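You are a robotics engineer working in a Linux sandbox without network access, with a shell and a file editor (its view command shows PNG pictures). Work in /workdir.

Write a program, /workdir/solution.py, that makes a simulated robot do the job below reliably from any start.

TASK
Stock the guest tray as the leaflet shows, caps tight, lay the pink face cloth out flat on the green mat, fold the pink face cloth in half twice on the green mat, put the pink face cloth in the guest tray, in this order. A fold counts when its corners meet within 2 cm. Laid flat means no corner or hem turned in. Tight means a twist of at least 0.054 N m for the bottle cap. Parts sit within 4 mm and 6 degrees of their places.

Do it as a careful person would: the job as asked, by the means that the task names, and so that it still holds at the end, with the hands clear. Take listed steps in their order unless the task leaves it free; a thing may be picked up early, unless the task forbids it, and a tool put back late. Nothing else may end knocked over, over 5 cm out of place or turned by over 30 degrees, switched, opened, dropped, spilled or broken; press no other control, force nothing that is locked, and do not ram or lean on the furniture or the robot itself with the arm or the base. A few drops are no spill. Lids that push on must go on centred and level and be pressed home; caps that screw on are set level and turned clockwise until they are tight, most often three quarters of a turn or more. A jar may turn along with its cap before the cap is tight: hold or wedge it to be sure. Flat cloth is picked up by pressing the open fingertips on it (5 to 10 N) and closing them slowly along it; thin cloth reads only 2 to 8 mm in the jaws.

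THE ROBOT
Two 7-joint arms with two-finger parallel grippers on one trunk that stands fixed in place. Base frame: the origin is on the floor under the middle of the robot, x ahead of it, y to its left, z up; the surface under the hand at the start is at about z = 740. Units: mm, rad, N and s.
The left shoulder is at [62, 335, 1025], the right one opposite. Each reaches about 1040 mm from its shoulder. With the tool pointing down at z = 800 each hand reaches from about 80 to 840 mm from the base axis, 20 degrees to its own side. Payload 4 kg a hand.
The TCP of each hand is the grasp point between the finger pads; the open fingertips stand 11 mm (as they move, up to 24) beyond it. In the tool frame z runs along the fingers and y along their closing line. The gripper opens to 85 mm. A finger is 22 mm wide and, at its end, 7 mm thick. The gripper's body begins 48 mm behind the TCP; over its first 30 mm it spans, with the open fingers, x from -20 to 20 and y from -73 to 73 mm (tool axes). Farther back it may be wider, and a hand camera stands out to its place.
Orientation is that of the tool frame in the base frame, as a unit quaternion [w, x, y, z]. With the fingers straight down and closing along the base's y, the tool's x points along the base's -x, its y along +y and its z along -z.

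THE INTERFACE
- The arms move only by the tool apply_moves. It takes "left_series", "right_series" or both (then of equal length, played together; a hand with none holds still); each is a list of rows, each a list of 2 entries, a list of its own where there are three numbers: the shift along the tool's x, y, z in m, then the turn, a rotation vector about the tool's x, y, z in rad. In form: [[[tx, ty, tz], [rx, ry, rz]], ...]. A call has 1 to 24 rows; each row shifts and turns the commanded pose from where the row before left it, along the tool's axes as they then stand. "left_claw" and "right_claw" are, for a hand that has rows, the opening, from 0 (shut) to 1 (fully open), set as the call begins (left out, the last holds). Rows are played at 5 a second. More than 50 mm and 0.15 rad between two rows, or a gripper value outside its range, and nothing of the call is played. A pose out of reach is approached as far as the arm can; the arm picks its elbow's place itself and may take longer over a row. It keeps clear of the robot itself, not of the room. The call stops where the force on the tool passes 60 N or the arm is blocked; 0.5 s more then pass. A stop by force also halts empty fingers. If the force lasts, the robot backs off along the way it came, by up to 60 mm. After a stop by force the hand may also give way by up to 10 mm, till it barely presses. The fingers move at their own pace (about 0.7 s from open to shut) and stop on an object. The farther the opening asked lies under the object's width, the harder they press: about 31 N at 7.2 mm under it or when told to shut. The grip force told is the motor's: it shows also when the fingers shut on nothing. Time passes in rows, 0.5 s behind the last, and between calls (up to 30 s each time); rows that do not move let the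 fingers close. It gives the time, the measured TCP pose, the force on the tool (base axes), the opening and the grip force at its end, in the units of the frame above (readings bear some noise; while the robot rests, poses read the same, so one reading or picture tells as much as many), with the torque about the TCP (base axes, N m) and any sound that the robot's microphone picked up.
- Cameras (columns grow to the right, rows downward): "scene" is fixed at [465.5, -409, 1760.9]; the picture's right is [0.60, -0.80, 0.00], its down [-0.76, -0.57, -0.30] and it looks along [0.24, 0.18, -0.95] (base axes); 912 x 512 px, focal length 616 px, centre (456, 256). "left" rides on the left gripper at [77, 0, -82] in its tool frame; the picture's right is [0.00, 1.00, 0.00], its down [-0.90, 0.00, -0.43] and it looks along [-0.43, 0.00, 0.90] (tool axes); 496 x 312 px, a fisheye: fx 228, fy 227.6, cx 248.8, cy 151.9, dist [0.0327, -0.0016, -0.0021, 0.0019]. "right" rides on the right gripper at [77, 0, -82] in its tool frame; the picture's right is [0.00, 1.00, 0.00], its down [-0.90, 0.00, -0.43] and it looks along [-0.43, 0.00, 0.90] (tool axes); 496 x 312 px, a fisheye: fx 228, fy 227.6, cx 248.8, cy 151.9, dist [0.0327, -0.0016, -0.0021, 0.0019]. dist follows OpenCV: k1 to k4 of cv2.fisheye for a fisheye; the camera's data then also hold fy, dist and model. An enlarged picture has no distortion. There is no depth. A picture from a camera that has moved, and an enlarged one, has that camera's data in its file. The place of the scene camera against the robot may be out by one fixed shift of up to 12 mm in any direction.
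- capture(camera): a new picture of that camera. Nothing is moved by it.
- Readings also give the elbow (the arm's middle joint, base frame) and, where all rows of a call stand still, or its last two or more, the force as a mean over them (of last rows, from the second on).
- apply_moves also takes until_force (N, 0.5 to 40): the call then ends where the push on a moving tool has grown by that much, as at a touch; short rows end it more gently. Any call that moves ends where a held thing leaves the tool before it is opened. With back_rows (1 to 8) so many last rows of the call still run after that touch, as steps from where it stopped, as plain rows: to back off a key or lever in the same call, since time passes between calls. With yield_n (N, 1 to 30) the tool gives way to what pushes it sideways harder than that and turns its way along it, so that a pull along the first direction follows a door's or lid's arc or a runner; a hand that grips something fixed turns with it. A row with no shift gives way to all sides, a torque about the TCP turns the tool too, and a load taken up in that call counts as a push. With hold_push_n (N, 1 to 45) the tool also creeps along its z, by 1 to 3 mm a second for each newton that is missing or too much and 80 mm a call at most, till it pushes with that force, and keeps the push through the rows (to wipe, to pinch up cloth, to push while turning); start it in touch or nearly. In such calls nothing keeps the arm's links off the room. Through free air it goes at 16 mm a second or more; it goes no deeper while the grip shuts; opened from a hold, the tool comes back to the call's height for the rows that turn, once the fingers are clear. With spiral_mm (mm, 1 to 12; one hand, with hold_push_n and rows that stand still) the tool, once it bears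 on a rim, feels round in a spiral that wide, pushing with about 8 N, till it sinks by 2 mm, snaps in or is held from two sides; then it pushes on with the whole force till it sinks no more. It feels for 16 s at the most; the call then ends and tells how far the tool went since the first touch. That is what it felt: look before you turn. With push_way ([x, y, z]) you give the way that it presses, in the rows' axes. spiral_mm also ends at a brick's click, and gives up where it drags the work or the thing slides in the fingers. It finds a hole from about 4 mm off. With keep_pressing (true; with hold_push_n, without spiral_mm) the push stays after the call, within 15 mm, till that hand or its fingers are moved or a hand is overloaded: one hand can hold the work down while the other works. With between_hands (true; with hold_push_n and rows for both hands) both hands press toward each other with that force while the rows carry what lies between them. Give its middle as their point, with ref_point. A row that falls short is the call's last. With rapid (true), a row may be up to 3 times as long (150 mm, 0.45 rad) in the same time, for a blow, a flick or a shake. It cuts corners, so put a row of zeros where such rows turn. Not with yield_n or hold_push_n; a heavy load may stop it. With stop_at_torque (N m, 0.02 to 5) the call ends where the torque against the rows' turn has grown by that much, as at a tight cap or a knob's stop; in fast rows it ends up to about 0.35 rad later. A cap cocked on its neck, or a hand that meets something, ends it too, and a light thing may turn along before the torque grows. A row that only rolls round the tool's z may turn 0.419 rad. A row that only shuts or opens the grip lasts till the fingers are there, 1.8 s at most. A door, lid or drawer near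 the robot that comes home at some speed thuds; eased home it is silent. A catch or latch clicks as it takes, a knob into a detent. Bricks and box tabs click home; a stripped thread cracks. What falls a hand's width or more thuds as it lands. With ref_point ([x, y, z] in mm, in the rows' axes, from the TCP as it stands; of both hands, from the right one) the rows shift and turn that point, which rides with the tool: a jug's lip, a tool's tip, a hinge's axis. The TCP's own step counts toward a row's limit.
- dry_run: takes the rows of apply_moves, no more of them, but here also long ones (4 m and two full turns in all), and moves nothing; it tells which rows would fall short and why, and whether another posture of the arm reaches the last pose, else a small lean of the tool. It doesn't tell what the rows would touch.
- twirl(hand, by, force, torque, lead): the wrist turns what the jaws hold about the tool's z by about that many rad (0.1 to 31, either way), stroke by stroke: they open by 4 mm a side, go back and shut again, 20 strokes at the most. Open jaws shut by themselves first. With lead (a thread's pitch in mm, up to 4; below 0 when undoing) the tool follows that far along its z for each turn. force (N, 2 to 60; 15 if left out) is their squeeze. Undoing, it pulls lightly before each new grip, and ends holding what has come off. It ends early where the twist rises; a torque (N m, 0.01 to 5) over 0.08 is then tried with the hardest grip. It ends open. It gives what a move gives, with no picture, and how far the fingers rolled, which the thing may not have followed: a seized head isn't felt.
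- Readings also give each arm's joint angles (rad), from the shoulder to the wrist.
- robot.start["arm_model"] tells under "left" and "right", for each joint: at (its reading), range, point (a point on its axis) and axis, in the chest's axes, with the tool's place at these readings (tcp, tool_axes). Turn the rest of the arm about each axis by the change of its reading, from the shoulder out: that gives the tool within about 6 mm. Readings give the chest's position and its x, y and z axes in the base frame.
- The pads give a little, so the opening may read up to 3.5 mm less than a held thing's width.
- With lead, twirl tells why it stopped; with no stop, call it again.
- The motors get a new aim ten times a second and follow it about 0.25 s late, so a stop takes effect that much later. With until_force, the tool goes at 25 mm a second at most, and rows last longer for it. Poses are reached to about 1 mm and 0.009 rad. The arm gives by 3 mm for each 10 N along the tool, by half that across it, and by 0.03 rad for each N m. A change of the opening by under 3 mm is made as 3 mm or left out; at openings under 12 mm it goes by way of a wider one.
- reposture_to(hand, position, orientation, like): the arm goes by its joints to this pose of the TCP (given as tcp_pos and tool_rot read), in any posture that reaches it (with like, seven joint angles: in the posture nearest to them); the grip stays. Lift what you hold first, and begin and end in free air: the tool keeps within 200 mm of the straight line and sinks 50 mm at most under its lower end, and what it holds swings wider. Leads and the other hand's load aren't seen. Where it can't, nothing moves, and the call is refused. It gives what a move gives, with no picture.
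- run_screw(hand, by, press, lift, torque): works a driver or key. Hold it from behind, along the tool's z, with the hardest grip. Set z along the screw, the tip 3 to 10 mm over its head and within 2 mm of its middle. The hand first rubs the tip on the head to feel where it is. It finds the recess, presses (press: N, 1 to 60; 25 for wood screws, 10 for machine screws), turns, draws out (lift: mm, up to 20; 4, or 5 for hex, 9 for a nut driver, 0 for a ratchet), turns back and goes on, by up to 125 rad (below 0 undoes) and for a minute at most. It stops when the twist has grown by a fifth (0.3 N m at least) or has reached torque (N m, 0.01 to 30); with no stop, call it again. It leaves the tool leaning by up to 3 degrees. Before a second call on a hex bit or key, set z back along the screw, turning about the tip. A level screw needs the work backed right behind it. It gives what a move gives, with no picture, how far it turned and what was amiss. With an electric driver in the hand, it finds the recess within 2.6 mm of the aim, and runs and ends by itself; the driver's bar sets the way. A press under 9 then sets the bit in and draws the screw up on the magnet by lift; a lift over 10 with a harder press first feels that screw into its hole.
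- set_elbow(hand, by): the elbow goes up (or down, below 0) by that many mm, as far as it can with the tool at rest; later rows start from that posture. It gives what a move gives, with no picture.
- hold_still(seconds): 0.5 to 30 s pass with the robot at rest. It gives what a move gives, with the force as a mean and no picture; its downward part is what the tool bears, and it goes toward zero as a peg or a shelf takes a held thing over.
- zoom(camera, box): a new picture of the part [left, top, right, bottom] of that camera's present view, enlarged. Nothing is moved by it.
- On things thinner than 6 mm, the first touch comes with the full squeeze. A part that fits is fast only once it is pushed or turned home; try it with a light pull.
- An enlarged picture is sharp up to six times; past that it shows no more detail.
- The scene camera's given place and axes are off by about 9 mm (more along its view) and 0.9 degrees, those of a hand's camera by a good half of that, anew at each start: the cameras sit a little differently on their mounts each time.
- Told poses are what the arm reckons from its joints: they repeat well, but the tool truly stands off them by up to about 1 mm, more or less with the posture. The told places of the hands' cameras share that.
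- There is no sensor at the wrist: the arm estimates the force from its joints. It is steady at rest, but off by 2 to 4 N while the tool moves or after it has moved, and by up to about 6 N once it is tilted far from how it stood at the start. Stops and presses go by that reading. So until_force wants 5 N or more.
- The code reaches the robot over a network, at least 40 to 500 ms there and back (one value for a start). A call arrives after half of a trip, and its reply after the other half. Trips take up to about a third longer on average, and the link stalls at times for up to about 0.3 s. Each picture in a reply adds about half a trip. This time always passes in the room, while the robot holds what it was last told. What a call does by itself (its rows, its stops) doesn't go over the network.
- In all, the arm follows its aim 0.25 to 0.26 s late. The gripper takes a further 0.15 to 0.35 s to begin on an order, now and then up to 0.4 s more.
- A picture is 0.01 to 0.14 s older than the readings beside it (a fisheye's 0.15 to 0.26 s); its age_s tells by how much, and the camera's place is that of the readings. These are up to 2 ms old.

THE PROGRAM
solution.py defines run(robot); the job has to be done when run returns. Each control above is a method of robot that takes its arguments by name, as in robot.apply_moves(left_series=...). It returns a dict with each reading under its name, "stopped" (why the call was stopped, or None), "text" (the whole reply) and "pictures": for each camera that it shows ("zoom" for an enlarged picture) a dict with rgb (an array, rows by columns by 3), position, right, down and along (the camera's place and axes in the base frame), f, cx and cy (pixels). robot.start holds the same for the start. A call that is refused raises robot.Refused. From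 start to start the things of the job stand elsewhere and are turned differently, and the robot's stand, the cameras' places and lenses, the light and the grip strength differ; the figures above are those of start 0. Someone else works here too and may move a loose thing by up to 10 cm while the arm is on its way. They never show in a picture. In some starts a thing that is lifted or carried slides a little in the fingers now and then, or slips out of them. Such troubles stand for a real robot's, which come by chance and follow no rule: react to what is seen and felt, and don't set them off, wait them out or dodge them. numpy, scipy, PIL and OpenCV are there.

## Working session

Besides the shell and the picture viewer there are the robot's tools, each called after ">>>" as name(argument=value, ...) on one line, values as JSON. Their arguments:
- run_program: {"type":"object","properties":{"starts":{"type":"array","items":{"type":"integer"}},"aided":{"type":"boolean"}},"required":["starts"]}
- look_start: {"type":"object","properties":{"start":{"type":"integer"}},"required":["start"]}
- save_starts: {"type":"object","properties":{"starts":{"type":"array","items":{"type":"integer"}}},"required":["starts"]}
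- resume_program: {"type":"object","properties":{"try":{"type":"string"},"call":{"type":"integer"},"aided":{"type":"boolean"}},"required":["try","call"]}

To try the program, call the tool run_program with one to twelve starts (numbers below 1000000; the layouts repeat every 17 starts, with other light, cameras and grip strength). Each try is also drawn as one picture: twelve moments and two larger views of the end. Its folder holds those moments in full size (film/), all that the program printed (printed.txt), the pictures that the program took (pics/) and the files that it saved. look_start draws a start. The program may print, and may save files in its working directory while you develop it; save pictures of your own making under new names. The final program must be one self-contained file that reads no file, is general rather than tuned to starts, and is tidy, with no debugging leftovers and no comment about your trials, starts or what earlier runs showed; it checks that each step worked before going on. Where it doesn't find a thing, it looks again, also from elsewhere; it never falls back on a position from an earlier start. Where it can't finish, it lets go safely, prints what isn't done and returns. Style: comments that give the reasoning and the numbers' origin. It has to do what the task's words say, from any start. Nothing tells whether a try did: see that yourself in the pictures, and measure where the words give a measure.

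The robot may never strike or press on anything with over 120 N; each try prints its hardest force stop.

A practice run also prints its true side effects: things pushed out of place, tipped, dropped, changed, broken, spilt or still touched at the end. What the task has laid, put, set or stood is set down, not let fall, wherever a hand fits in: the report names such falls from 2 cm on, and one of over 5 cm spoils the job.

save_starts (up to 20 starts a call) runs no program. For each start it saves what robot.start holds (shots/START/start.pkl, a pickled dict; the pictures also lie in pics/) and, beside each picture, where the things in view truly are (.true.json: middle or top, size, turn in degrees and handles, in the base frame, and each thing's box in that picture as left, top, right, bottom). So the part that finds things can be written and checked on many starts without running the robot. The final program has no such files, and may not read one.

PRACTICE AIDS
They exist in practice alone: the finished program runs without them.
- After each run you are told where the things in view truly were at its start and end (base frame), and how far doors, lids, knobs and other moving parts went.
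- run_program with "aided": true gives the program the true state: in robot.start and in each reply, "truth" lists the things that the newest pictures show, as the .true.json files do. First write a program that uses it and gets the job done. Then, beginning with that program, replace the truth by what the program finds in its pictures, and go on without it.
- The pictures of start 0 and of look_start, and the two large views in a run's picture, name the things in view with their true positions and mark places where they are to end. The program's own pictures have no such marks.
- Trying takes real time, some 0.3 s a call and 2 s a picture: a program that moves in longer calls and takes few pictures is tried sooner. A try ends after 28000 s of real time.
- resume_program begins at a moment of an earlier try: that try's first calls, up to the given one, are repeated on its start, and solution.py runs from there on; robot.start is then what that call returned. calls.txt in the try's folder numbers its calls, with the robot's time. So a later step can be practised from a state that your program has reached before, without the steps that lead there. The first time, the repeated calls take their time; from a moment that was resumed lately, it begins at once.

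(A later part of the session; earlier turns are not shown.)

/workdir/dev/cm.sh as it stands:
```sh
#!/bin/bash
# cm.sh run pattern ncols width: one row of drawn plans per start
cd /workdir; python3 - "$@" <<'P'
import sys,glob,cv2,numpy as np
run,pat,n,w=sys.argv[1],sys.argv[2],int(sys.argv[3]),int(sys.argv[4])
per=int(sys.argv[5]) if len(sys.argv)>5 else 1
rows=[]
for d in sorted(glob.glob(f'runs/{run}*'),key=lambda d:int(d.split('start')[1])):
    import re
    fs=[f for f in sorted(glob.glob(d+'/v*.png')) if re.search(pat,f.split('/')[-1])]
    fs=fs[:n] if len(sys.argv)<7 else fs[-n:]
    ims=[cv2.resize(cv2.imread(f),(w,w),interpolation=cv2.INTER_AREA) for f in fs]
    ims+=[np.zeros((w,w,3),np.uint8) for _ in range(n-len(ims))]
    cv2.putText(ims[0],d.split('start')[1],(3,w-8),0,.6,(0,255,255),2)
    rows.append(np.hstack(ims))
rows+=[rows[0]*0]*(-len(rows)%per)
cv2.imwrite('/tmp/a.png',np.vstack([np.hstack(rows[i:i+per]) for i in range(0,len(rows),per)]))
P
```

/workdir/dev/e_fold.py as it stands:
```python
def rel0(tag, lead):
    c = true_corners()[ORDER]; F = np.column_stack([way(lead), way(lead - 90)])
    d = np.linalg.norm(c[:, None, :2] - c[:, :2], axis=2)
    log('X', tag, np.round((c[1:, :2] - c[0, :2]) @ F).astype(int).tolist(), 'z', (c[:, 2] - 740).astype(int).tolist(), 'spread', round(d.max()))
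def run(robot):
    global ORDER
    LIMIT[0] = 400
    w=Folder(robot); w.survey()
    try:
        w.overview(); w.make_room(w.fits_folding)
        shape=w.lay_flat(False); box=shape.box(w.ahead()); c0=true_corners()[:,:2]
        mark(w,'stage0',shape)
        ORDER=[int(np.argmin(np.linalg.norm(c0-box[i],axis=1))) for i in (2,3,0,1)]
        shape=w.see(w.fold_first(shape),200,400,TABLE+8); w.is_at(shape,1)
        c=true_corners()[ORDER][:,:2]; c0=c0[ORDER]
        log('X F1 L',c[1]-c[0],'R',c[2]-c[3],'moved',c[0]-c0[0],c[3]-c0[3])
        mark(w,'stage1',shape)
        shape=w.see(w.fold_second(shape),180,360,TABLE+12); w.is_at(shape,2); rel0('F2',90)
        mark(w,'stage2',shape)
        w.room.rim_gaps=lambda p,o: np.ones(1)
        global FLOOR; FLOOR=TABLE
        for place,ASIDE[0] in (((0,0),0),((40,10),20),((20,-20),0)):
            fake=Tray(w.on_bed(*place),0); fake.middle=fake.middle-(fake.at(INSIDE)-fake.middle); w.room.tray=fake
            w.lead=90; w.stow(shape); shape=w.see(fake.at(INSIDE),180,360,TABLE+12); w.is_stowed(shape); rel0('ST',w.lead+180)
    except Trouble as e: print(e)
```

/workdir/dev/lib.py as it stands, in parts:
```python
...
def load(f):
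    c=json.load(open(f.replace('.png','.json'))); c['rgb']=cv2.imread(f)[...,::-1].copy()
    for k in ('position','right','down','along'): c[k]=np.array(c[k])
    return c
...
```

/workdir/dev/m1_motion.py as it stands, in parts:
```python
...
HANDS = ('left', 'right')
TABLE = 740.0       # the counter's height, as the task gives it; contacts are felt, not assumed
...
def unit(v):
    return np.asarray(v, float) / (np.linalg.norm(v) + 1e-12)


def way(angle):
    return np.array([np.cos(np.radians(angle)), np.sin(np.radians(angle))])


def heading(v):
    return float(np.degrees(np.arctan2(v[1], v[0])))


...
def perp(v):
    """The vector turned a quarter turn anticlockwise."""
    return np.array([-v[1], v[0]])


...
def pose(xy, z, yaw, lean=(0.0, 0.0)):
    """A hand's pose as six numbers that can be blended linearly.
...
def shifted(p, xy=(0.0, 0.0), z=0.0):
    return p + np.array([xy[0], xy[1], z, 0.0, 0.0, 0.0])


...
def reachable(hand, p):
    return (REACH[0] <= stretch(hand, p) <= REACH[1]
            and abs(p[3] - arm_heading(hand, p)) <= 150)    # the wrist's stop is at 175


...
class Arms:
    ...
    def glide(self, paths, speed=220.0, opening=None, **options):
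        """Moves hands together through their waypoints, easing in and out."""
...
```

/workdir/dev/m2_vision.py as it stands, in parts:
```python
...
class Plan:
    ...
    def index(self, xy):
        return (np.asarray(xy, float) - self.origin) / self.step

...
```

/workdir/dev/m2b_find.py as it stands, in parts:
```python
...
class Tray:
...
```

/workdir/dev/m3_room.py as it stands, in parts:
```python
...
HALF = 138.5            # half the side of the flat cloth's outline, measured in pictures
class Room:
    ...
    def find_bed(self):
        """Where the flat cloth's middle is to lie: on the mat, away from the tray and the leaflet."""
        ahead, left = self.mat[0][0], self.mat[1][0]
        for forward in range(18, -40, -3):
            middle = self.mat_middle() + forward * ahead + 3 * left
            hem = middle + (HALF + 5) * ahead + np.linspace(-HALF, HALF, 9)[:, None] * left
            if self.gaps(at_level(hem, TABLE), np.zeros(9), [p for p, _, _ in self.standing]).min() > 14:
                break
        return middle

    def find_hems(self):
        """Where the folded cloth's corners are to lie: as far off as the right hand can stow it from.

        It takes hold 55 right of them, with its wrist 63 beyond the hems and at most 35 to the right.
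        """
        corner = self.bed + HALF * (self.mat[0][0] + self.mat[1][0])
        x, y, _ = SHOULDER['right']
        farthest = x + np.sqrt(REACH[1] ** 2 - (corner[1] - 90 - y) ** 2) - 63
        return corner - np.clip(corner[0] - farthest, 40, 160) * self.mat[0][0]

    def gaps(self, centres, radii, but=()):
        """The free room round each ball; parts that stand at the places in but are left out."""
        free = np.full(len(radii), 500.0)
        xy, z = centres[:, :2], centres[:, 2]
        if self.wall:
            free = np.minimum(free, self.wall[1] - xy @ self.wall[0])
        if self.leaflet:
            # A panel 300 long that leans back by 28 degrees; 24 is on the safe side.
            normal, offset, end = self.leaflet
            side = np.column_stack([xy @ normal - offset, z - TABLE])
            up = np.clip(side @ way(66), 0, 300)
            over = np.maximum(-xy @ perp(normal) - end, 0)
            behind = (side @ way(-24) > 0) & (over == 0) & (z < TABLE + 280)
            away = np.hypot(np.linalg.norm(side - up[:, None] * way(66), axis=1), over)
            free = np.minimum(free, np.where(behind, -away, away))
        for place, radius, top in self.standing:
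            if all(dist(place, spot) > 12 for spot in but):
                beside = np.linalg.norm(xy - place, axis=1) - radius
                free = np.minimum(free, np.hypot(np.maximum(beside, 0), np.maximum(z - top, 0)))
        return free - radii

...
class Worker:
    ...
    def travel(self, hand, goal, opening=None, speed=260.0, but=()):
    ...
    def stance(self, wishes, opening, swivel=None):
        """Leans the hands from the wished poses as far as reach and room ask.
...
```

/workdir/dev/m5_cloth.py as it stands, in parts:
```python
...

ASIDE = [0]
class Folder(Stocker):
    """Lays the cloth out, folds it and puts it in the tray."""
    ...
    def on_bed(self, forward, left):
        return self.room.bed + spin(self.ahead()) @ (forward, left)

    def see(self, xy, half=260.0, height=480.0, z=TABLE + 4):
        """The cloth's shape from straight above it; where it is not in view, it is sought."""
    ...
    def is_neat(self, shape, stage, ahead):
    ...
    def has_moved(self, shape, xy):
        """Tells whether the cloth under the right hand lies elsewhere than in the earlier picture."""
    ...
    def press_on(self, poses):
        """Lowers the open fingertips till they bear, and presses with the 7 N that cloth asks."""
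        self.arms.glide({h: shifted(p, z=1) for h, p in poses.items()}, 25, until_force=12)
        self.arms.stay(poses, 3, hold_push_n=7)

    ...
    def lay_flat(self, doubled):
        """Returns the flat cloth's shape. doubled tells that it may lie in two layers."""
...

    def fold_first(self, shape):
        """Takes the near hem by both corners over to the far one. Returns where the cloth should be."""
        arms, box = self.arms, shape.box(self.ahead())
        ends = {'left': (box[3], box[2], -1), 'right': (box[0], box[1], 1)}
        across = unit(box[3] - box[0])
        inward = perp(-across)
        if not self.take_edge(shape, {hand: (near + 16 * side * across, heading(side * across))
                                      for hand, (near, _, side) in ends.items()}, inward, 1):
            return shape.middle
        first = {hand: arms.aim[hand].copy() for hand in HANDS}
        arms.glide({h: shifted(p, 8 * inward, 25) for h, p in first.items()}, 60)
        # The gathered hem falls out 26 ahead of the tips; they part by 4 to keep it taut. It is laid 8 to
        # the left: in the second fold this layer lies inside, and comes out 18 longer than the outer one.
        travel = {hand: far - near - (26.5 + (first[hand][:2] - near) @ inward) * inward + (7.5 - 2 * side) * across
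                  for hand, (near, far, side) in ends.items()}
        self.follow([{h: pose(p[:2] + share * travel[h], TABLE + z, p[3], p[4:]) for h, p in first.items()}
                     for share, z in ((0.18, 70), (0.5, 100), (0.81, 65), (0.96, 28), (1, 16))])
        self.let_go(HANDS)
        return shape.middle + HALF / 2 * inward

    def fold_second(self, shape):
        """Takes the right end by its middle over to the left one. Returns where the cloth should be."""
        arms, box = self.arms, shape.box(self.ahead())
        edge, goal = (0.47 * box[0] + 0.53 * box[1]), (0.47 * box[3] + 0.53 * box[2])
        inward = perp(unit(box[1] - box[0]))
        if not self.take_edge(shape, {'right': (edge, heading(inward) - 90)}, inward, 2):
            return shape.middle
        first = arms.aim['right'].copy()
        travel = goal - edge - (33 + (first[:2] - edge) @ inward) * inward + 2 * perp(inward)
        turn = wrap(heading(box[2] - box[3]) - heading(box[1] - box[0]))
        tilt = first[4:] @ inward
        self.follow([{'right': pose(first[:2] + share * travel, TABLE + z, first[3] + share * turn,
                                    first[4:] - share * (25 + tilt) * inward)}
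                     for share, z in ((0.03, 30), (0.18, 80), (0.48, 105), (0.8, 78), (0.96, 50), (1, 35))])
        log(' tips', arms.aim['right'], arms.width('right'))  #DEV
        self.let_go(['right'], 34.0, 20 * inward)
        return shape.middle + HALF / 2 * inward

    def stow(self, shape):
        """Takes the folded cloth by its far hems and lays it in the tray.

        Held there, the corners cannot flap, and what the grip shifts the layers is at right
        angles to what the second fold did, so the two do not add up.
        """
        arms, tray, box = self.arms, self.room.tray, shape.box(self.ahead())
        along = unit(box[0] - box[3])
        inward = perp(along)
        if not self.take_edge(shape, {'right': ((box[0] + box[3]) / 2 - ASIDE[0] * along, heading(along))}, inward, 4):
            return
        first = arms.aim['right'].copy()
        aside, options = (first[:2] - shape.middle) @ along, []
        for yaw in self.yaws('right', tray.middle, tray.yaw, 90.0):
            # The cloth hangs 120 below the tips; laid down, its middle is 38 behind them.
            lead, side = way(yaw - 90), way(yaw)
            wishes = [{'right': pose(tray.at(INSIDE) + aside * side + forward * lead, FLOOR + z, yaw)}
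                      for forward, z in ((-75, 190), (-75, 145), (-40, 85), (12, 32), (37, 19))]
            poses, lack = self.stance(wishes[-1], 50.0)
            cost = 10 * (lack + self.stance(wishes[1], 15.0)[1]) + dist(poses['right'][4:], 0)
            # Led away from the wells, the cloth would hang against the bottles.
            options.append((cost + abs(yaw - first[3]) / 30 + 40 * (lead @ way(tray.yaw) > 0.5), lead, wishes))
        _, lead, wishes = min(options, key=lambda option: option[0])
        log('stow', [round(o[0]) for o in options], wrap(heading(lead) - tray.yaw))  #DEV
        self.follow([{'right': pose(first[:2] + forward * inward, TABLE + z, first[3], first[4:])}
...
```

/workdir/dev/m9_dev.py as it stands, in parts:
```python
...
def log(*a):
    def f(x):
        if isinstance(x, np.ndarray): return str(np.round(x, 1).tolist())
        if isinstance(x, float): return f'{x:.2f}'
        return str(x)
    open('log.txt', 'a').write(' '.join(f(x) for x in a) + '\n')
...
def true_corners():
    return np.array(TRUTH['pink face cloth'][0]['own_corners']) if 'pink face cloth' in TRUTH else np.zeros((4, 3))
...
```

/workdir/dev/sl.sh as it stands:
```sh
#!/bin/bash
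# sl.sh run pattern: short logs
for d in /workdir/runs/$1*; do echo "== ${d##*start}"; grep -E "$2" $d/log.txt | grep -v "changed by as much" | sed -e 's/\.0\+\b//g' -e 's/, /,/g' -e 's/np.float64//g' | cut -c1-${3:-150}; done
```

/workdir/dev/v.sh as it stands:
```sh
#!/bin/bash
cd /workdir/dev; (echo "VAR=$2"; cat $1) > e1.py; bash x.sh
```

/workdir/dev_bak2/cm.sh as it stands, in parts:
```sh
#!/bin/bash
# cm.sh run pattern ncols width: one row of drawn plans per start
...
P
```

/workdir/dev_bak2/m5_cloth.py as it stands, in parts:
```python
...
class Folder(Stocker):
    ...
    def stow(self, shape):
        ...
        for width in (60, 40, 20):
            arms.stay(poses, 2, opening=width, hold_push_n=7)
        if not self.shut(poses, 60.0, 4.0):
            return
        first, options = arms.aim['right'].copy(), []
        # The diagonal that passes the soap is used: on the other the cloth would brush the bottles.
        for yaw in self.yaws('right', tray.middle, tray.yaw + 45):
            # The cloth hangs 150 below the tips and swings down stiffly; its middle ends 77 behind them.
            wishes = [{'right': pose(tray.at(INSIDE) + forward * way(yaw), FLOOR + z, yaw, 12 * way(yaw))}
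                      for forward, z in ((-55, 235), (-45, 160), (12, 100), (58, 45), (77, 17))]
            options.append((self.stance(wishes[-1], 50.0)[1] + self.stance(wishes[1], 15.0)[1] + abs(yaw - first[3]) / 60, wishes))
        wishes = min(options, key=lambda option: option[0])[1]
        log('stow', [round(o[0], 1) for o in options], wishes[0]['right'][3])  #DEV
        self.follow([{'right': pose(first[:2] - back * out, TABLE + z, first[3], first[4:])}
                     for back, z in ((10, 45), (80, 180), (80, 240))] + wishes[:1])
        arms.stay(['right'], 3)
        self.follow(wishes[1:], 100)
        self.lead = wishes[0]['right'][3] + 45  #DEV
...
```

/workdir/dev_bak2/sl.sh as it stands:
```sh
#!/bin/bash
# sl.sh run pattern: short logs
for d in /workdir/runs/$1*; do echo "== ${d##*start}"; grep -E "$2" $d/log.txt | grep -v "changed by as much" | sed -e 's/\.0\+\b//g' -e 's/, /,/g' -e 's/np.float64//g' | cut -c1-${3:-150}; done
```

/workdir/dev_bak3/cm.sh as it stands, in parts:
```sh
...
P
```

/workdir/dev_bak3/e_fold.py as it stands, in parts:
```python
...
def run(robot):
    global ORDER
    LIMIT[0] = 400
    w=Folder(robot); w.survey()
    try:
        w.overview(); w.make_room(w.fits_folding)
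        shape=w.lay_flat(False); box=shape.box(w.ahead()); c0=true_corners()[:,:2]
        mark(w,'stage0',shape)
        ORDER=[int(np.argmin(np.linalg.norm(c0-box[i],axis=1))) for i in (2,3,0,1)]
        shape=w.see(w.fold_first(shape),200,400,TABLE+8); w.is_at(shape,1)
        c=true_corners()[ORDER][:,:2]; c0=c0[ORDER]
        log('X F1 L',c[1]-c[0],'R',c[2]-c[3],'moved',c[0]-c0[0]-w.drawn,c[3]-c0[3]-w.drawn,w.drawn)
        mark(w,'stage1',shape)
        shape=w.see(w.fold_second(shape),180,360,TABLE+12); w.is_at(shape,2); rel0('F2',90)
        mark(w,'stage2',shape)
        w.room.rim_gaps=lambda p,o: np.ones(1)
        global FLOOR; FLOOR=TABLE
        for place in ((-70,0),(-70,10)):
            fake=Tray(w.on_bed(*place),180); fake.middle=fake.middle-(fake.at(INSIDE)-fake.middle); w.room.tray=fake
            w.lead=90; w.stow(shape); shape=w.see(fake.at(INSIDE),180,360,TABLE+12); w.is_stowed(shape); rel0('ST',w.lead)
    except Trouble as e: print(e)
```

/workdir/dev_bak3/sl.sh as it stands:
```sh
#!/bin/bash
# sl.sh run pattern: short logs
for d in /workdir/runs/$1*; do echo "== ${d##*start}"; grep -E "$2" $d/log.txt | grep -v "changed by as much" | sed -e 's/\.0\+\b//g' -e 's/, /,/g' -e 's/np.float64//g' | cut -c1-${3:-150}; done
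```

```bash
cd /workdir; bash dev/sl.sh 048 '^X|pinch|held|amiss|^stow |edge|^holds' 150; bash dev/cm.sh 048 cloth 8 230
```

```text
== 249
holds False 0.32 []
 pinch [('r',10.8,[747,-24,29,-13])]
holds False 0.35 [((0.01),99,180,(1,0))]
 pinch [('l',4,[750,-19,39,-14]),('r',4.3,[749,110,-11,31])]
holds False 0.97 [((0.96),3,0,(0,0)),((0.43),65,0,(0,1)),((0.29),80,0,(1,0)),((0.41),48,180,(0,0)),((0.04),74,180,(0,0))]
 pinch [('l',4,[744,-75,3,-12]),('r',4.3,[745,99,-2,12])]
edge 1 0
 pinch [('l',4.7,[744,-89,6,-12]),('r',4.3,[744,91,6,12])]
X F1 L [-1,9] R [9,7] moved [-4,2] [2,0]
edge 2 0
 pinch [('r',7.8,[745,4,-0,11])]
X F2 [[8,2],[25,-3],[11,-7]] z [3,8,8,24] spread 25
edge 4 0
 pinch [('r',12.7,[749,-86,16,1])]
stow [3,46,0] -180
 held 12.10
X ST [[9,8],[17,24],[7,19]] z [3,7,5,19] spread 29
edge 4 0
X ST [[-9,-8],[-17,-24],[-7,-19]] z [3,7,5,19] spread 29
edge 4 0
 pinch [('r',12.4,[750,-84,15,1])]
stow [3,46,0] -180
 held 11.50
X ST [[10,3],[13,21],[-3,25]] z [3,7,9,17] spread 26
== 250
holds False 0.34 []
 pinch [('r',4.8,[745,138,11,-10])]
holds False 0.38 [((0.05),12,0,(0,0))]
 pinch [('l',4.5,[745,-33,10,-7]),('r',3.5,[748,133,-8,8])]
edge 1 0
 pinch [('l',4.5,[745,-91,6,-12]),('r',4.5,[744,89,7,12])]
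X F1 L [-4,9] R [4,6] moved [6,0] [2,-1]
edge 2 0
 pinch [('r',8,[745,-1,1,11])]
X F2 [[8,-3],[19,3],[10,0]] z [3,7,11,23] spread 19
edge 4 0
 pinch [('r',13.4,[751,-93,15,-0])]
stow [3,46,0] -180
 held 12.50
X ST [[21,13],[20,33],[14,35]] z [2,9,3,27] spread 39
edge 4 0
 pinch [('r',14.7,[750,-84,15,2])]
stow [3,46,0] -180
 held 14.10
X ST [[14,7],[7,22],[-5,40]] z [3,9,3,25] spread 40
edge 4 0
 pinch [('r',14.1,[752,-88,15,1])]
stow [3,46,0] -180
 held 12.80
X ST [[16,14],[8,44],[-6,50]] z [3,4,3,7] spread 50
== 251
holds False 0.34 []
 pinch [('r',4.8,[746,-41,15,-13])]
holds False 0.41 [((0.53),13,0,(0,0)),((0.02),76,180,(0,1))]
 pinch [('l',5.2,[746,-24,11,-6]),('r',4.8,[744,139,-9,8])]
edge 1 0
 pinch [('l',4.8,[744,-91,6,-13]),('r',3.6,[744,88,7,12])]
X F1 L [-5,9] R [0,12] moved [4,-1] [2,-1]
edge 2 0
 pinch [('r',7.5,[745,-0,1,11])]
X F2 [[9,-5],[19,-8],[6,-3]] z [4,9,12,21] spread 21
edge 4 0
 pinch [('r',14.8,[749,-92,16,0])]
stow [3,46,0] -180
 held 13.30
X ST [[16,15],[20,29],[7,37]] z [2,3,6,16] spread 38
edge 4 0
 pinch [('r',15.6,[748,-85,16,2])]
stow [3,46,0] -180
 held 14
X ST [[21,14],[16,30],[3,40]] z [2,5,10,24] spread 40
edge 4 0
 pinch [('r',16,[749,-87,16,1])]
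stow [3,46,0] -180
 held 14.80
X ST [[31,23],[26,38],[13,50]] z [3,10,9,20] spread 52
== 252
holds False 0.34 []
 pinch [('r',4.7,[748,-30,24,-14])]
holds False 0.41 [((0.16),16,0,(0,0))]
 pinch [('l',3.9,[745,-27,11,-6]),('r',3.9,[744,155,6,-3])]
edge 1 0
 pinch [('l',5.5,[744,-90,7,-12]),('r',4.3,[744,91,7,12])]
X F1 L [-6,13] R [3,12] moved [5,-1] [3,-1]
edge 2 0
 pinch [('r',7.4,[744,2,-0,11])]
X F2 [[12,-5],[12,-6],[10,-9]] z [3,9,15,26] spread 13
edge 4 0
 pinch [('r',13.7,[751,-89,16,0])]
stow [3,46,0] -180
 held 12.90
X ST [[20,-5],[13,17],[8,28]] z [3,5,3,16] spread 35
edge 4 0
X ST [[-20,5],[-13,-17],[-8,-28]] z [3,5,3,16] spread 35
edge 4 0
X ST [[-20,5],[-13,-17],[-8,-28]] z [3,5,3,16] spread 35
```

View /tmp/a.png

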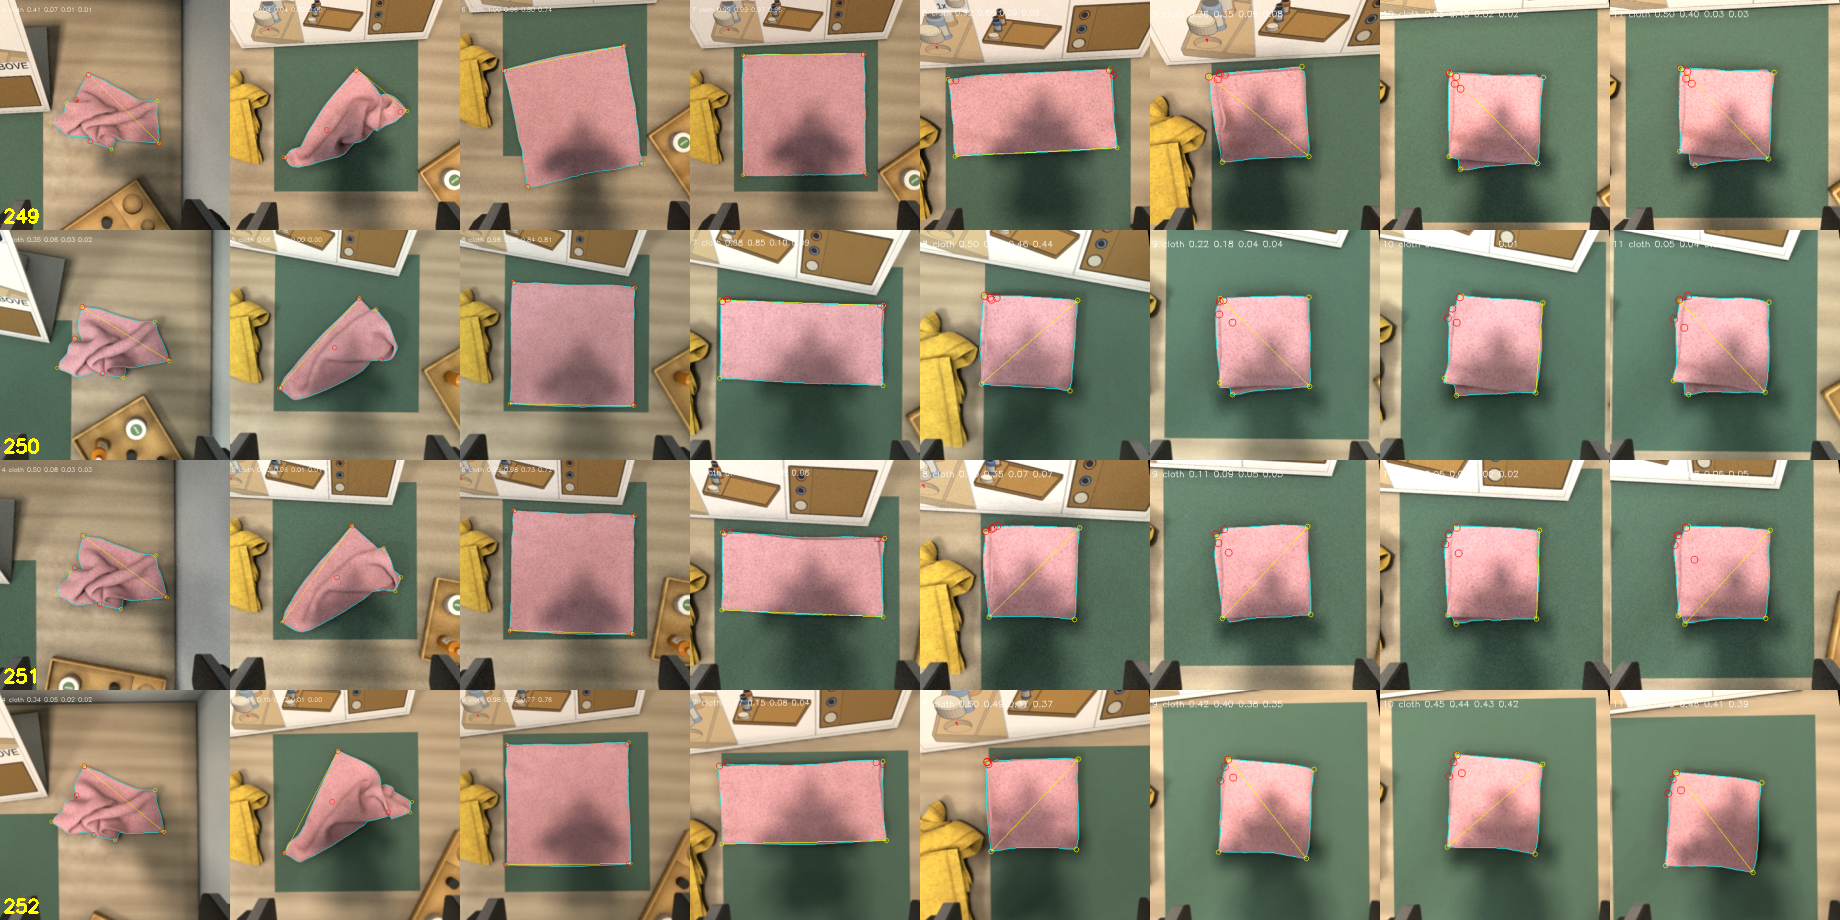

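```bash
cd /workdir; bash dev/sl.sh 04[678] 'moved\?' 60 | paste -sd' ' | sed 's/==/\n==/g'; python3 - <<'E'
import json,glob
seen={}
for f in glob.glob('shots/*/pics/*scene*.true.json'):
    s=int(f.split('/')[1]); t=json.load(open(f))
    t=t if isinstance(t,list) else t.get('things',t)
    for x in t:
        if x['name']=='green mat': seen[s%17]=(x.get('top') or x.get('centre'))
print(sorted(seen.items()))
E
sed -n 1,180p dev/m2_vision.py
```

```text
== 241  moved? 0 12292 9848  moved? 0 12752 6208  moved? 0 8480 636 
== 242  moved? 0 12176 9948  moved? 0 12828 7700  moved? 0 7828 60  moved? 0 12072 8824  moved? 0 13028 5888  moved? 0 7848 920  moved? 0 12288 8776  moved? 0 13016 4452  moved? 0 8152 980 
== 243  moved? 0 12216 7564  moved? 0 12364 6788  moved? 0 10448 1736 
== 244  moved? 0 12148 10724  moved? 8 12904 6112  moved? 36 10136 188 
== 245  moved? 0 12208 4804  moved? 0 13524 9104  moved? 0 12708 5232  moved? 0 14996 13392 
== 246  moved? 0 12232 10584  moved? 0 13740 9244  moved? 0 13432 5156  moved? 0 14044 13500 
== 247  moved? 0 12324 10760  moved? 0 13728 9600  moved? 0 13116 5716  moved? 0 15008 13320 
== 248  moved? 0 12388 7352  moved? 0 13856 7196  moved? 0 13344 5860  moved? 4 15348 12460 
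== 249  moved? 0 12492 5872  moved? 0 14152 5560  moved? 280 15572 10660  moved? 648 15456 11620  moved? 332 15608 11544 
== 250  moved? 0 12024 3716  moved? 0 14220 7236  moved? 172 16000 10172  moved? 32 15972 11648  moved? 228 15936 11256 
== 251  moved? 0 11988 3196  moved? 0 13768 6580  moved? 192 15248 10516  moved? 104 16096 11048  moved? 196 15816 11276 
== 252  moved? 0 12108 9896  moved? 0 14152 7356  moved? 428 15232 10380  moved? 516 15588 10448  moved? 580 15004 11148
[(0, [640.0, -115.0, 740.0]), (1, [640.0, -115.0, 740.0]), (2, [690.0, -165.0, 740.0]), (3, [640.0, -115.0, 740.0]), (4, [640.0, -115.0, 740.0]), (5, [640.0, -165.0, 740.0]), (6, [640.0, -115.0, 740.0]), (7, [640.0, -165.0, 740.0]), (8, [640.0, -115.0, 740.0]), (9, [640.0, -115.0, 740.0]), (10, [640.0, -115.0, 740.0]), (11, [690.0, -215.0, 740.0]), (12, [640.0, -115.0, 740.0]), (13, [640.0, -115.0, 740.0]), (14, [640.0, -115.0, 740.0]), (15, [640.0, -215.0, 740.0]), (16, [640.0, -115.0, 740.0])]


# ---------------------------------------------------------------- pictures

CAMERA_AT = np.array([77.0, 0.0, -82.0])    # a hand's camera in the tool frame


class View:
    """A picture with its camera. fix is the mount's error: a shift and a turn in camera axes."""

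    def __init__(self, picture, fix):
        self.picture = picture
        self.rgb = picture['rgb']
        told = np.column_stack([picture['right'], picture['down'], picture['along']])
        self.place = np.asarray(picture['position'], float) + told @ fix[:3]
        self.axes = told @ Rotation.from_rotvec(np.radians(fix[3:])).as_matrix()
        self.focal = np.array([picture['f'], picture.get('fy', picture['f'])])
        self.centre = np.array([picture['cx'], picture['cy']]) - 0.5    # pixel 0 spans 0 to 1
        self.fisheye = picture.get('model') == 'fisheye'

    def bend(self, angle):
        k, t = self.picture['dist'], angle ** 2
        return angle * (1 + t * (k[0] + t * (k[1] + t * (k[2] + t * k[3]))))

    def pixel(self, points):
        d = (np.asarray(points, float) - self.place) @ self.axes
        if self.fisheye:
            r = np.hypot(d[..., 0], d[..., 1]) + 1e-9
            scale = self.bend(np.minimum(np.arctan2(r, d[..., 2]), 1.5)) / r
        else:
            scale = 1 / np.maximum(d[..., 2], 1e-3)
        return self.centre + self.focal * d[..., :2] * scale[..., None]

    def ray(self, pixels):
        d = (np.asarray(pixels, float) - self.centre) / self.focal
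        if self.fisheye:
            r = np.hypot(d[..., 0], d[..., 1]) + 1e-9
            angle = r.copy()
            for _ in range(6):
                angle = angle + (r - self.bend(angle))
            d = d * (np.tan(angle) / r)[..., None]
        return np.concatenate([d, np.ones_like(d[..., :1])], -1) @ self.axes.T

    def ground(self, pixels, z):
        """Where the pixels' rays meet the level z."""
        ray = self.ray(pixels)
        return self.place[:2] + ray[..., :2] * ((z - self.place[2]) / ray[..., 2:])

    def lifted(self, xy, seen_at, truly_at):
        """Where points that were mapped at one level lie if they truly are at another."""
        share = (self.place[2] - truly_at) / (self.place[2] - seen_at)
        return self.place[:2] + (np.asarray(xy) - self.place[:2]) * share

    def sample(self, points, image=None):
        uv = self.pixel(points).astype(np.float32)
        flat = uv.reshape(len(uv), -1, 2)
        out = cv2.remap(self.rgb if image is None else image, flat, None, cv2.INTER_LINEAR)
        return out.reshape(uv.shape[:-1] + out.shape[2:])


def at_level(xy, z):
    xy = np.asarray(xy, float)
    return np.concatenate([xy, np.broadcast_to(z, xy.shape[:-1])[..., None]], -1)


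def chroma(rgb):
    """log(red / green) and log(blue / green): these change little with light and shade."""
    logs = np.log(rgb.astype(np.float32) + 4)
    return logs[..., 0] - logs[..., 1], logs[..., 2] - logs[..., 1]


class Plan:
    """A view redrawn as seen from straight above, true for things at the level z."""

    def __init__(self, view, middle, half, z, step=1.0):
        self.view, self.z, self.step = view, z, step
        self.origin = np.asarray(middle[:2], float) - half
        count = int(2 * half / step) + 1
        self.grid = self.origin + step * np.stack(np.meshgrid(*[np.arange(count)] * 2), -1)
        points = at_level(self.grid, z)
        self.rgb = view.sample(points)
        self.seen = view.sample(points, np.full(view.rgb.shape[:2], 255, np.uint8)) == 255
        smooth = cv2.GaussianBlur(self.rgb.astype(np.float32), (0, 0), 0.9)
        self.grey = smooth.mean(2)
        self.red, self.blue = chroma(smooth)
        # Wood, tray, orange and greys all lie on one line in chroma; across it the pink cloth
        # reads about +0.32 and the green mat about -0.35.
        self.rosy = self.red + 0.6 * self.blue
        self.warm = self.red - self.blue    # along that line: greys 0, wood 0.3, the tray 0.75
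        self.lit = self.seen & (self.grey > 0.25 * np.median(self.grey[self.seen], overwrite_input=True)
                                if self.seen.any() else False)

    def index(self, xy):
        return (np.asarray(xy, float) - self.origin) / self.step

    def value(self, image, xy):
        ij = self.index(xy)
        return ndimage.map_coordinates(image.astype(np.float32), [ij[..., 1], ij[..., 0]], order=1)

    def tidy(self, mask, size):
        """Removes specks, then fills cracks, of about this size."""
        k = cv2.getStructuringElement(cv2.MORPH_ELLIPSE, (int(size / self.step) | 1,) * 2)
        mask = cv2.morphologyEx(mask.astype(np.uint8), cv2.MORPH_OPEN, k)
        return cv2.morphologyEx(mask, cv2.MORPH_CLOSE, k) > 0

    def outlines(self, mask, least):
        """The outlines of the mask's patches of at least this area, the largest first."""
        found = cv2.findContours(mask.astype(np.uint8), cv2.RETR_EXTERNAL, cv2.CHAIN_APPROX_NONE)[0]
        lines = [self.origin + self.step * c[:, 0].astype(float) for c in found]
        return sorted((c for c in lines if area(c) >= least), key=area, reverse=True)

    def pink(self):
        sure = self.tidy(self.lit & (self.rosy > 0.16) & (self.blue > -0.3), 7)
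        if not sure.any():
            return sure
        # The white balance follows what fills the picture, so the cut follows the cloth's own hue.
        cut = np.median(self.rosy[sure]) - 0.17
        near = ndimage.binary_dilation(sure, iterations=int(10 / self.step))
        bright = self.grey > 0.3 * np.percentile(self.grey[sure], 75)      # the black fingers may be tinged too
        return self.tidy(self.lit & near & bright & (self.rosy > cut) & (self.blue > -0.35), 2)

    def green(self):
        return self.tidy(self.lit & (self.rosy < -0.15) & (self.red < -0.06) & (self.blue < 0.05), 3)


def area(outline):
    return abs(cv2.contourArea(np.asarray(outline, np.float32)))


def evened(outline):
    """The outline anticlockwise, lightly smoothed, with a point every millimetre."""
    if cv2.contourArea(outline.astype(np.float32), True) < 0:
        outline = outline[::-1]
    ring = ndimage.gaussian_filter1d(outline, 1.0, axis=0, mode='wrap')
    ring = np.vstack([ring, ring[:1]])
    along = np.concatenate([[0], np.cumsum(np.linalg.norm(np.diff(ring, axis=0), axis=1))])
    at = np.arange(0, along[-1] - 0.5)
    return np.column_stack([np.interp(at, along, ring[:, i]) for i in (0, 1)])


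class Eyes:
    """Takes pictures and keeps each camera's mounting error."""

    def __init__(self, arms):
        self.arms = arms
        self.fix = {camera: np.zeros(6) for camera in HANDS}
        self.models = {}

    def capture(self, camera):
        reply = self.arms.robot.capture(camera=camera)
        note_truth(reply)  #DEV
        self.models[camera] = reply['pictures'][camera]
        return View(self.models[camera], self.fix[camera])

    def lens(self, camera):
        """The camera's whole view as it now stands, for aiming an enlargement; no picture."""
        if camera not in self.models:
            return self.capture(camera)
        p = self.arms.measured(camera)
        own = axes(p) @ np.array([[0, -0.902, -0.431], [1, 0, 0], [0, -0.431, 0.902]])
        return View(dict(self.models[camera], position=tcp(p) + axes(p) @ CAMERA_AT,
                         right=own[:, 0], down=own[:, 1], along=own[:, 2]), self.fix[camera])

    def close_up(self, camera, middle, half, z):
        """An enlarged picture that takes in the disc of this radius."""
        lens = self.lens(camera)
        ring = lens.pixel(at_level(middle[:2] + half * way(np.arange(0, 360, 15)).T, z))
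        size = lens.rgb.shape[1::-1]
        low = np.clip(ring.min(0), 0, np.subtract(size, 24))
        high = np.clip(ring.max(0), low + 24, size)
        reply = self.arms.robot.zoom(camera=camera, box=[int(v) for v in (*low, *high)])
        note_truth(reply)  #DEV
        return View(reply['pictures']['zoom'], self.fix[camera])


def vantage(xy, height, yaw, lean):
    """A pose that puts a hand's camera this high straight above a point."""
    p = pose(xy, 0, yaw, lean * way(yaw))
    p[:3] += at_level(xy, TABLE + height) - (tcp(p) + axes(p) @ CAMERA_AT)
    return p
```

```bash
cd /workdir; cp dev_bak3/m4_stock.py dev/m4_stock.py; python3 - <<'E'
p='dev/m5_cloth.py'; s=open(p).read()
o=open('dev_bak3/m5_cloth.py').read()
s=s[:s.index("    def stow(self")]+o[o.index("    def stow(self"):]
s=s.replace("ASIDE = [0]\n","")
s=s.replace('''    def fold_first(self, shape):''','''    def draw_nearer(self, shape, by):
        """Slides the flat cloth toward the robot under the fingertips. Returns where it should be."""
        arms, box = self.arms, shape.box(self.ahead())
        across = unit(box[3] - box[0])
        inward = perp(-across)
        wishes = {hand: pose(near + 20 * side * across + 35 * inward, TABLE + 4, heading(side * across), 12 * side * across)
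                  for hand, near, side in (('left', box[3], -1), ('right', box[0], 1))}
        poses, lack = self.stance(wishes, 38.0, swivel=6.0)
        for hand in sorted(poses, reverse=True):
            self.travel(hand, shifted(poses[hand], z=45), 38.0)
        if self.has_moved(shape, poses['right'][:2]):
            return shape.middle
        self.press_on(poses)
        step = -by * way(self.ahead())
        arms.glide({h: shifted(arms.aim[h], step) for h in HANDS}, 60, hold_push_n=7)
        arms.glide({h: shifted(arms.aim[h], z=60) for h in HANDS}, 100)
        return shape.middle + step

    def fold_first(self, shape):''')
s=s.replace("(7.5 - 2 * side)","(8 - 2 * side)").replace("(33 + (first[:2] - edge)","(40 + (first[:2] - edge)")
s=s.replace("FLOOR + z, yaw)}","FLOOR + z, yaw,\n                                     (first[4:] @ along) * side)}")
open(p,'w').write(s)
p='dev/m3_room.py'; s=open(p).read()
old=s[s.index("    def find_hems(self)"):s.index("    def gaps(self")]
s=s.replace(old,'''    def find_hems(self):
        """Where the folded cloth's corners are to lie: as far off as the right hand can stow it from.

        It takes hold 59 right of them and 23 inside the far hems, tilted by 15 degrees; 6 are spare.
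        """
        ahead, left = self.mat[0][0], self.mat[1][0]
        corners = [self.bed + (HALF - back) * ahead + HALF * left for back in range(0, 175, 5)]
        return next((corner for corner in corners
                     if reachable('right', pose(corner - 17 * ahead - 59 * left, TABLE + 7, 0.0, -15 * ahead))), corners[-1])

''')
s=s.replace("for forward in range(18, -40, -3):","for forward in range(-3, -36, -3):")
open(p,'w').write(s)
p='dev/e_fold.py'; s=open(p).read()
s=s.replace("shape=w.lay_flat(False); box","shape=w.lay_flat(False); c0=true_corners()[:,:2]; by=(shape.middle-w.room.hems)@way(w.ahead())+HALF\n        shape=w.see(w.draw_nearer(shape,by),220,440); w.is_neat(shape,0,w.ahead()); log('X drawn',by,true_corners()[:,:2]-c0)\n        box")
s=s.replace("for place,ASIDE[0] in (((0,0),0),((40,10),20),((20,-20),0)):","for place in ((-75,30),(-75,50)):")
s=s.replace("Tray(w.on_bed(*place),0)","Tray(w.on_bed(*place),180)").replace("rel0('ST',w.lead+180)","rel0('ST',w.lead)")
open(p,'w').write(s)
E
sed -n 1,135p dev/m4_stock.py; bash dev/v.sh e_fold.py 0
```

```text
# ---------------------------------------------------------------- stocking the tray

BOTTLES = ('lotion', 'shampoo')     # the lotion stands in the shampoo's way to its well
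# How far above a part's foot the shut fingertips go: clear of the tray's rim at the wells,
# and on a cap clear of the bottle's shoulder.
GRIP_AT = {'shampoo': 27.0, 'lotion': 27.0, 'soap': 12.0, 'cap': 4.0}
CAP_ON = FLOOR + 64.5               # the foot of a cap that rests on its neck, as felt


class Stocker(Worker):
    """Everything that the right hand does at the tray."""

    def __init__(self, robot):
        super().__init__(robot)
        self.done = set()       # the task's steps that are behind us
        self.seated, self.capped = set(), set()
        self.loose = {}         # kind: [(xy, level of its foot)]
        self.tray_home = None   # where the tray stood before it was first moved

    def overview(self, turn=0.0, height=180.0):
        """Brings the tray and its loose parts up to date, and returns the view."""
        room = self.room
        for _ in range(5):
            old = room.tray
            view = self.over_tray(arm_heading('right', old.middle) + turn, height, height - 10)
            if not self.place_tray(view):
                turn = wrap(turn + 50, 200)
                self.over_tray(arm_heading('right', old.middle) + turn, 300)
                tray, score = find_tray(self.eyes.capture('right'), old.middle)
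                if score > 0.45:
                    room.tray = Tray(tray.middle, old.yaw + wrap(tray.yaw - old.yaw, 180))
            elif dist(old.middle, room.tray.middle) < 25:
                break
        else:
            raise Trouble('the tray is no longer to be seen')
        tray = room.tray
        room.standing = [(tray.well(kind), PARTS[kind][0] / 2, CAP_ON + 17 if kind in self.capped
                          else FLOOR + PARTS[kind][1]) for kind in self.seated]
        for kind, (width, tall, _) in PARTS.items():
            self.loose[kind] = []
            for xy in [] if kind in self.seated else find_parts(view, kind, tray.middle, height - 10):
                foot = FLOOR if tray.outside(xy) < 0 else TABLE
                xy = view.lifted(xy, FLOOR + tall, foot + tall)
                if all(dist(xy, other) > radius + 8 for other, radius, _ in room.standing):
                    self.loose[kind].append((xy, foot))
                    room.standing.append((xy, width / 2, foot + tall))
        log({k: [tray.local(p).round().tolist() for p, _ in v] for k, v in self.loose.items() if v})  #DEV
        return view

    def locate(self, kind):
        """A loose part of this kind, sought from ever higher and from other sides."""
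        for turn, height in ((0, 180), (90, 200), (-90, 270), (45, 330)):
            self.overview(turn, height)
            if self.loose[kind]:
                return self.loose[kind][0]
        return None

    # ---- moving the tray

    def nearest_stand(self, fits):
        """The pose nearest to the tray's own that fits and that it can slide to, or None."""
        room, now = self.room, self.room.tray
        heap = room.heap[::5] if room.heap is not None else np.zeros((1, 2))
        pile = min(20.0, now.outside(heap).min())
        wall = min(6.0, room.wall[1] - (now.corners() @ room.wall[0]).max())
        brink = min(12.0, room.brink[1] - (now.corners() @ room.brink[0]).max())

        def free(tray):
            corners = tray.corners()
            return ((corners @ room.wall[0]).max() <= room.wall[1] - wall + 0.5
                    and (corners @ room.brink[0]).max() <= room.brink[1] - brink + 0.5
                    and tray.outside(heap).min() >= pile - 0.5)

        shifts = np.arange(-240.0, 241, 10)
        moves = [(x, y, turn) for x in shifts for y in shifts for turn in range(-24, 25, 8)]
        for x, y, turn in sorted(moves, key=lambda m: np.hypot(m[0], m[1]) + 1.5 * abs(m[2])):
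            way_there = [Tray(now.middle + share * np.array([x, y]), now.yaw + share * turn)
                         for share in (1.0, 0.7, 0.35)]
            if free(way_there[0]) and fits(way_there[0]) and all(map(free, way_there[1:])):
                return way_there[0]
        return None

    def fits_stocking(self, tray, spare=0.0):
        """The wrist must turn right round over both bottles; the camera stands out by 106."""
        normal, offset = self.room.wall
        wells = [tray.well(kind) for kind in WELLS]
        return (all(offset - xy @ normal > 118 + spare for xy in wells[:2])
                and offset - wells[2] @ normal > 80 + spare
                and all(295 + spare < dist(xy, SHOULDER['right'][:2]) < 680 for xy in wells))

    def fits_folding(self, tray, spare=0.0):
        """The tray must keep off the flat cloth, and its bottles off the hands that fold it."""
        bed = self.room.bed
        frame = spin(heading(self.room.mat[0][0]))
        nearest = (self.room.hems - bed) @ frame[:, 0] - 2 * HALF

        def off_cloth(points):
            off = (points - bed) @ frame
            return np.linalg.norm(off - np.clip(off, (nearest, -HALF), HALF), axis=1).min()

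        corners = tray.corners()
        rim = np.vstack(np.linspace(corners, np.roll(corners, 1, 0), 14))
        return (off_cloth(rim) > 22 + spare
                and off_cloth(np.array([tray.well(kind) for kind in BOTTLES])) > 85 + spare)

    def make_room(self, fits):
        """Slides the tray as little as will make it fit."""
        for _ in range(3):
            if fits(self.room.tray):
                return
            goal = self.nearest_stand(lambda tray: fits(tray, 8.0))
            if goal is None:
                break
            self.tray_home = self.tray_home or self.room.tray
            self.slide_tray(goal)
        if not fits(self.room.tray, -12.0):
            raise Trouble('the tray could not be moved out of the way')

    def slide_tray(self, goal):
        """Pinches the rim where the hand has most room and draws the tray along."""
        arms, room, tray = self.arms, self.room, self.room.tray
        turn = wrap(goal.yaw - tray.yaw)
        log('slide', goal.middle - tray.middle, turn)  #DEV
        spots = [((x, side * (TRAY_HALF[1] - 2.5)), 0) for x in range(-30, 101, 13) for side in (-1, 1)]
        spots += [((TRAY_HALF[0] - 2.5, y), 90) for y in range(-60, 61, 15)]
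        parts = [place for place, _, _ in room.standing]
        best = (-np.inf, None, None)
        for spot, along in spots:
            for yaw in self.yaws('right', tray.at(spot), tray.yaw + along):
                first, last = pose(tray.at(spot), FLOOR + 4, yaw), pose(goal.at(spot), FLOOR + 4, yaw + turn)
                if reachable('right', first) and reachable('right', last):
                    free = min(room.clearance(first, 24.0), room.clearance(last, 24.0, parts), 14.0)
                    # Drawn along a line through its middle, the tray twists least in the fingers.
built
```

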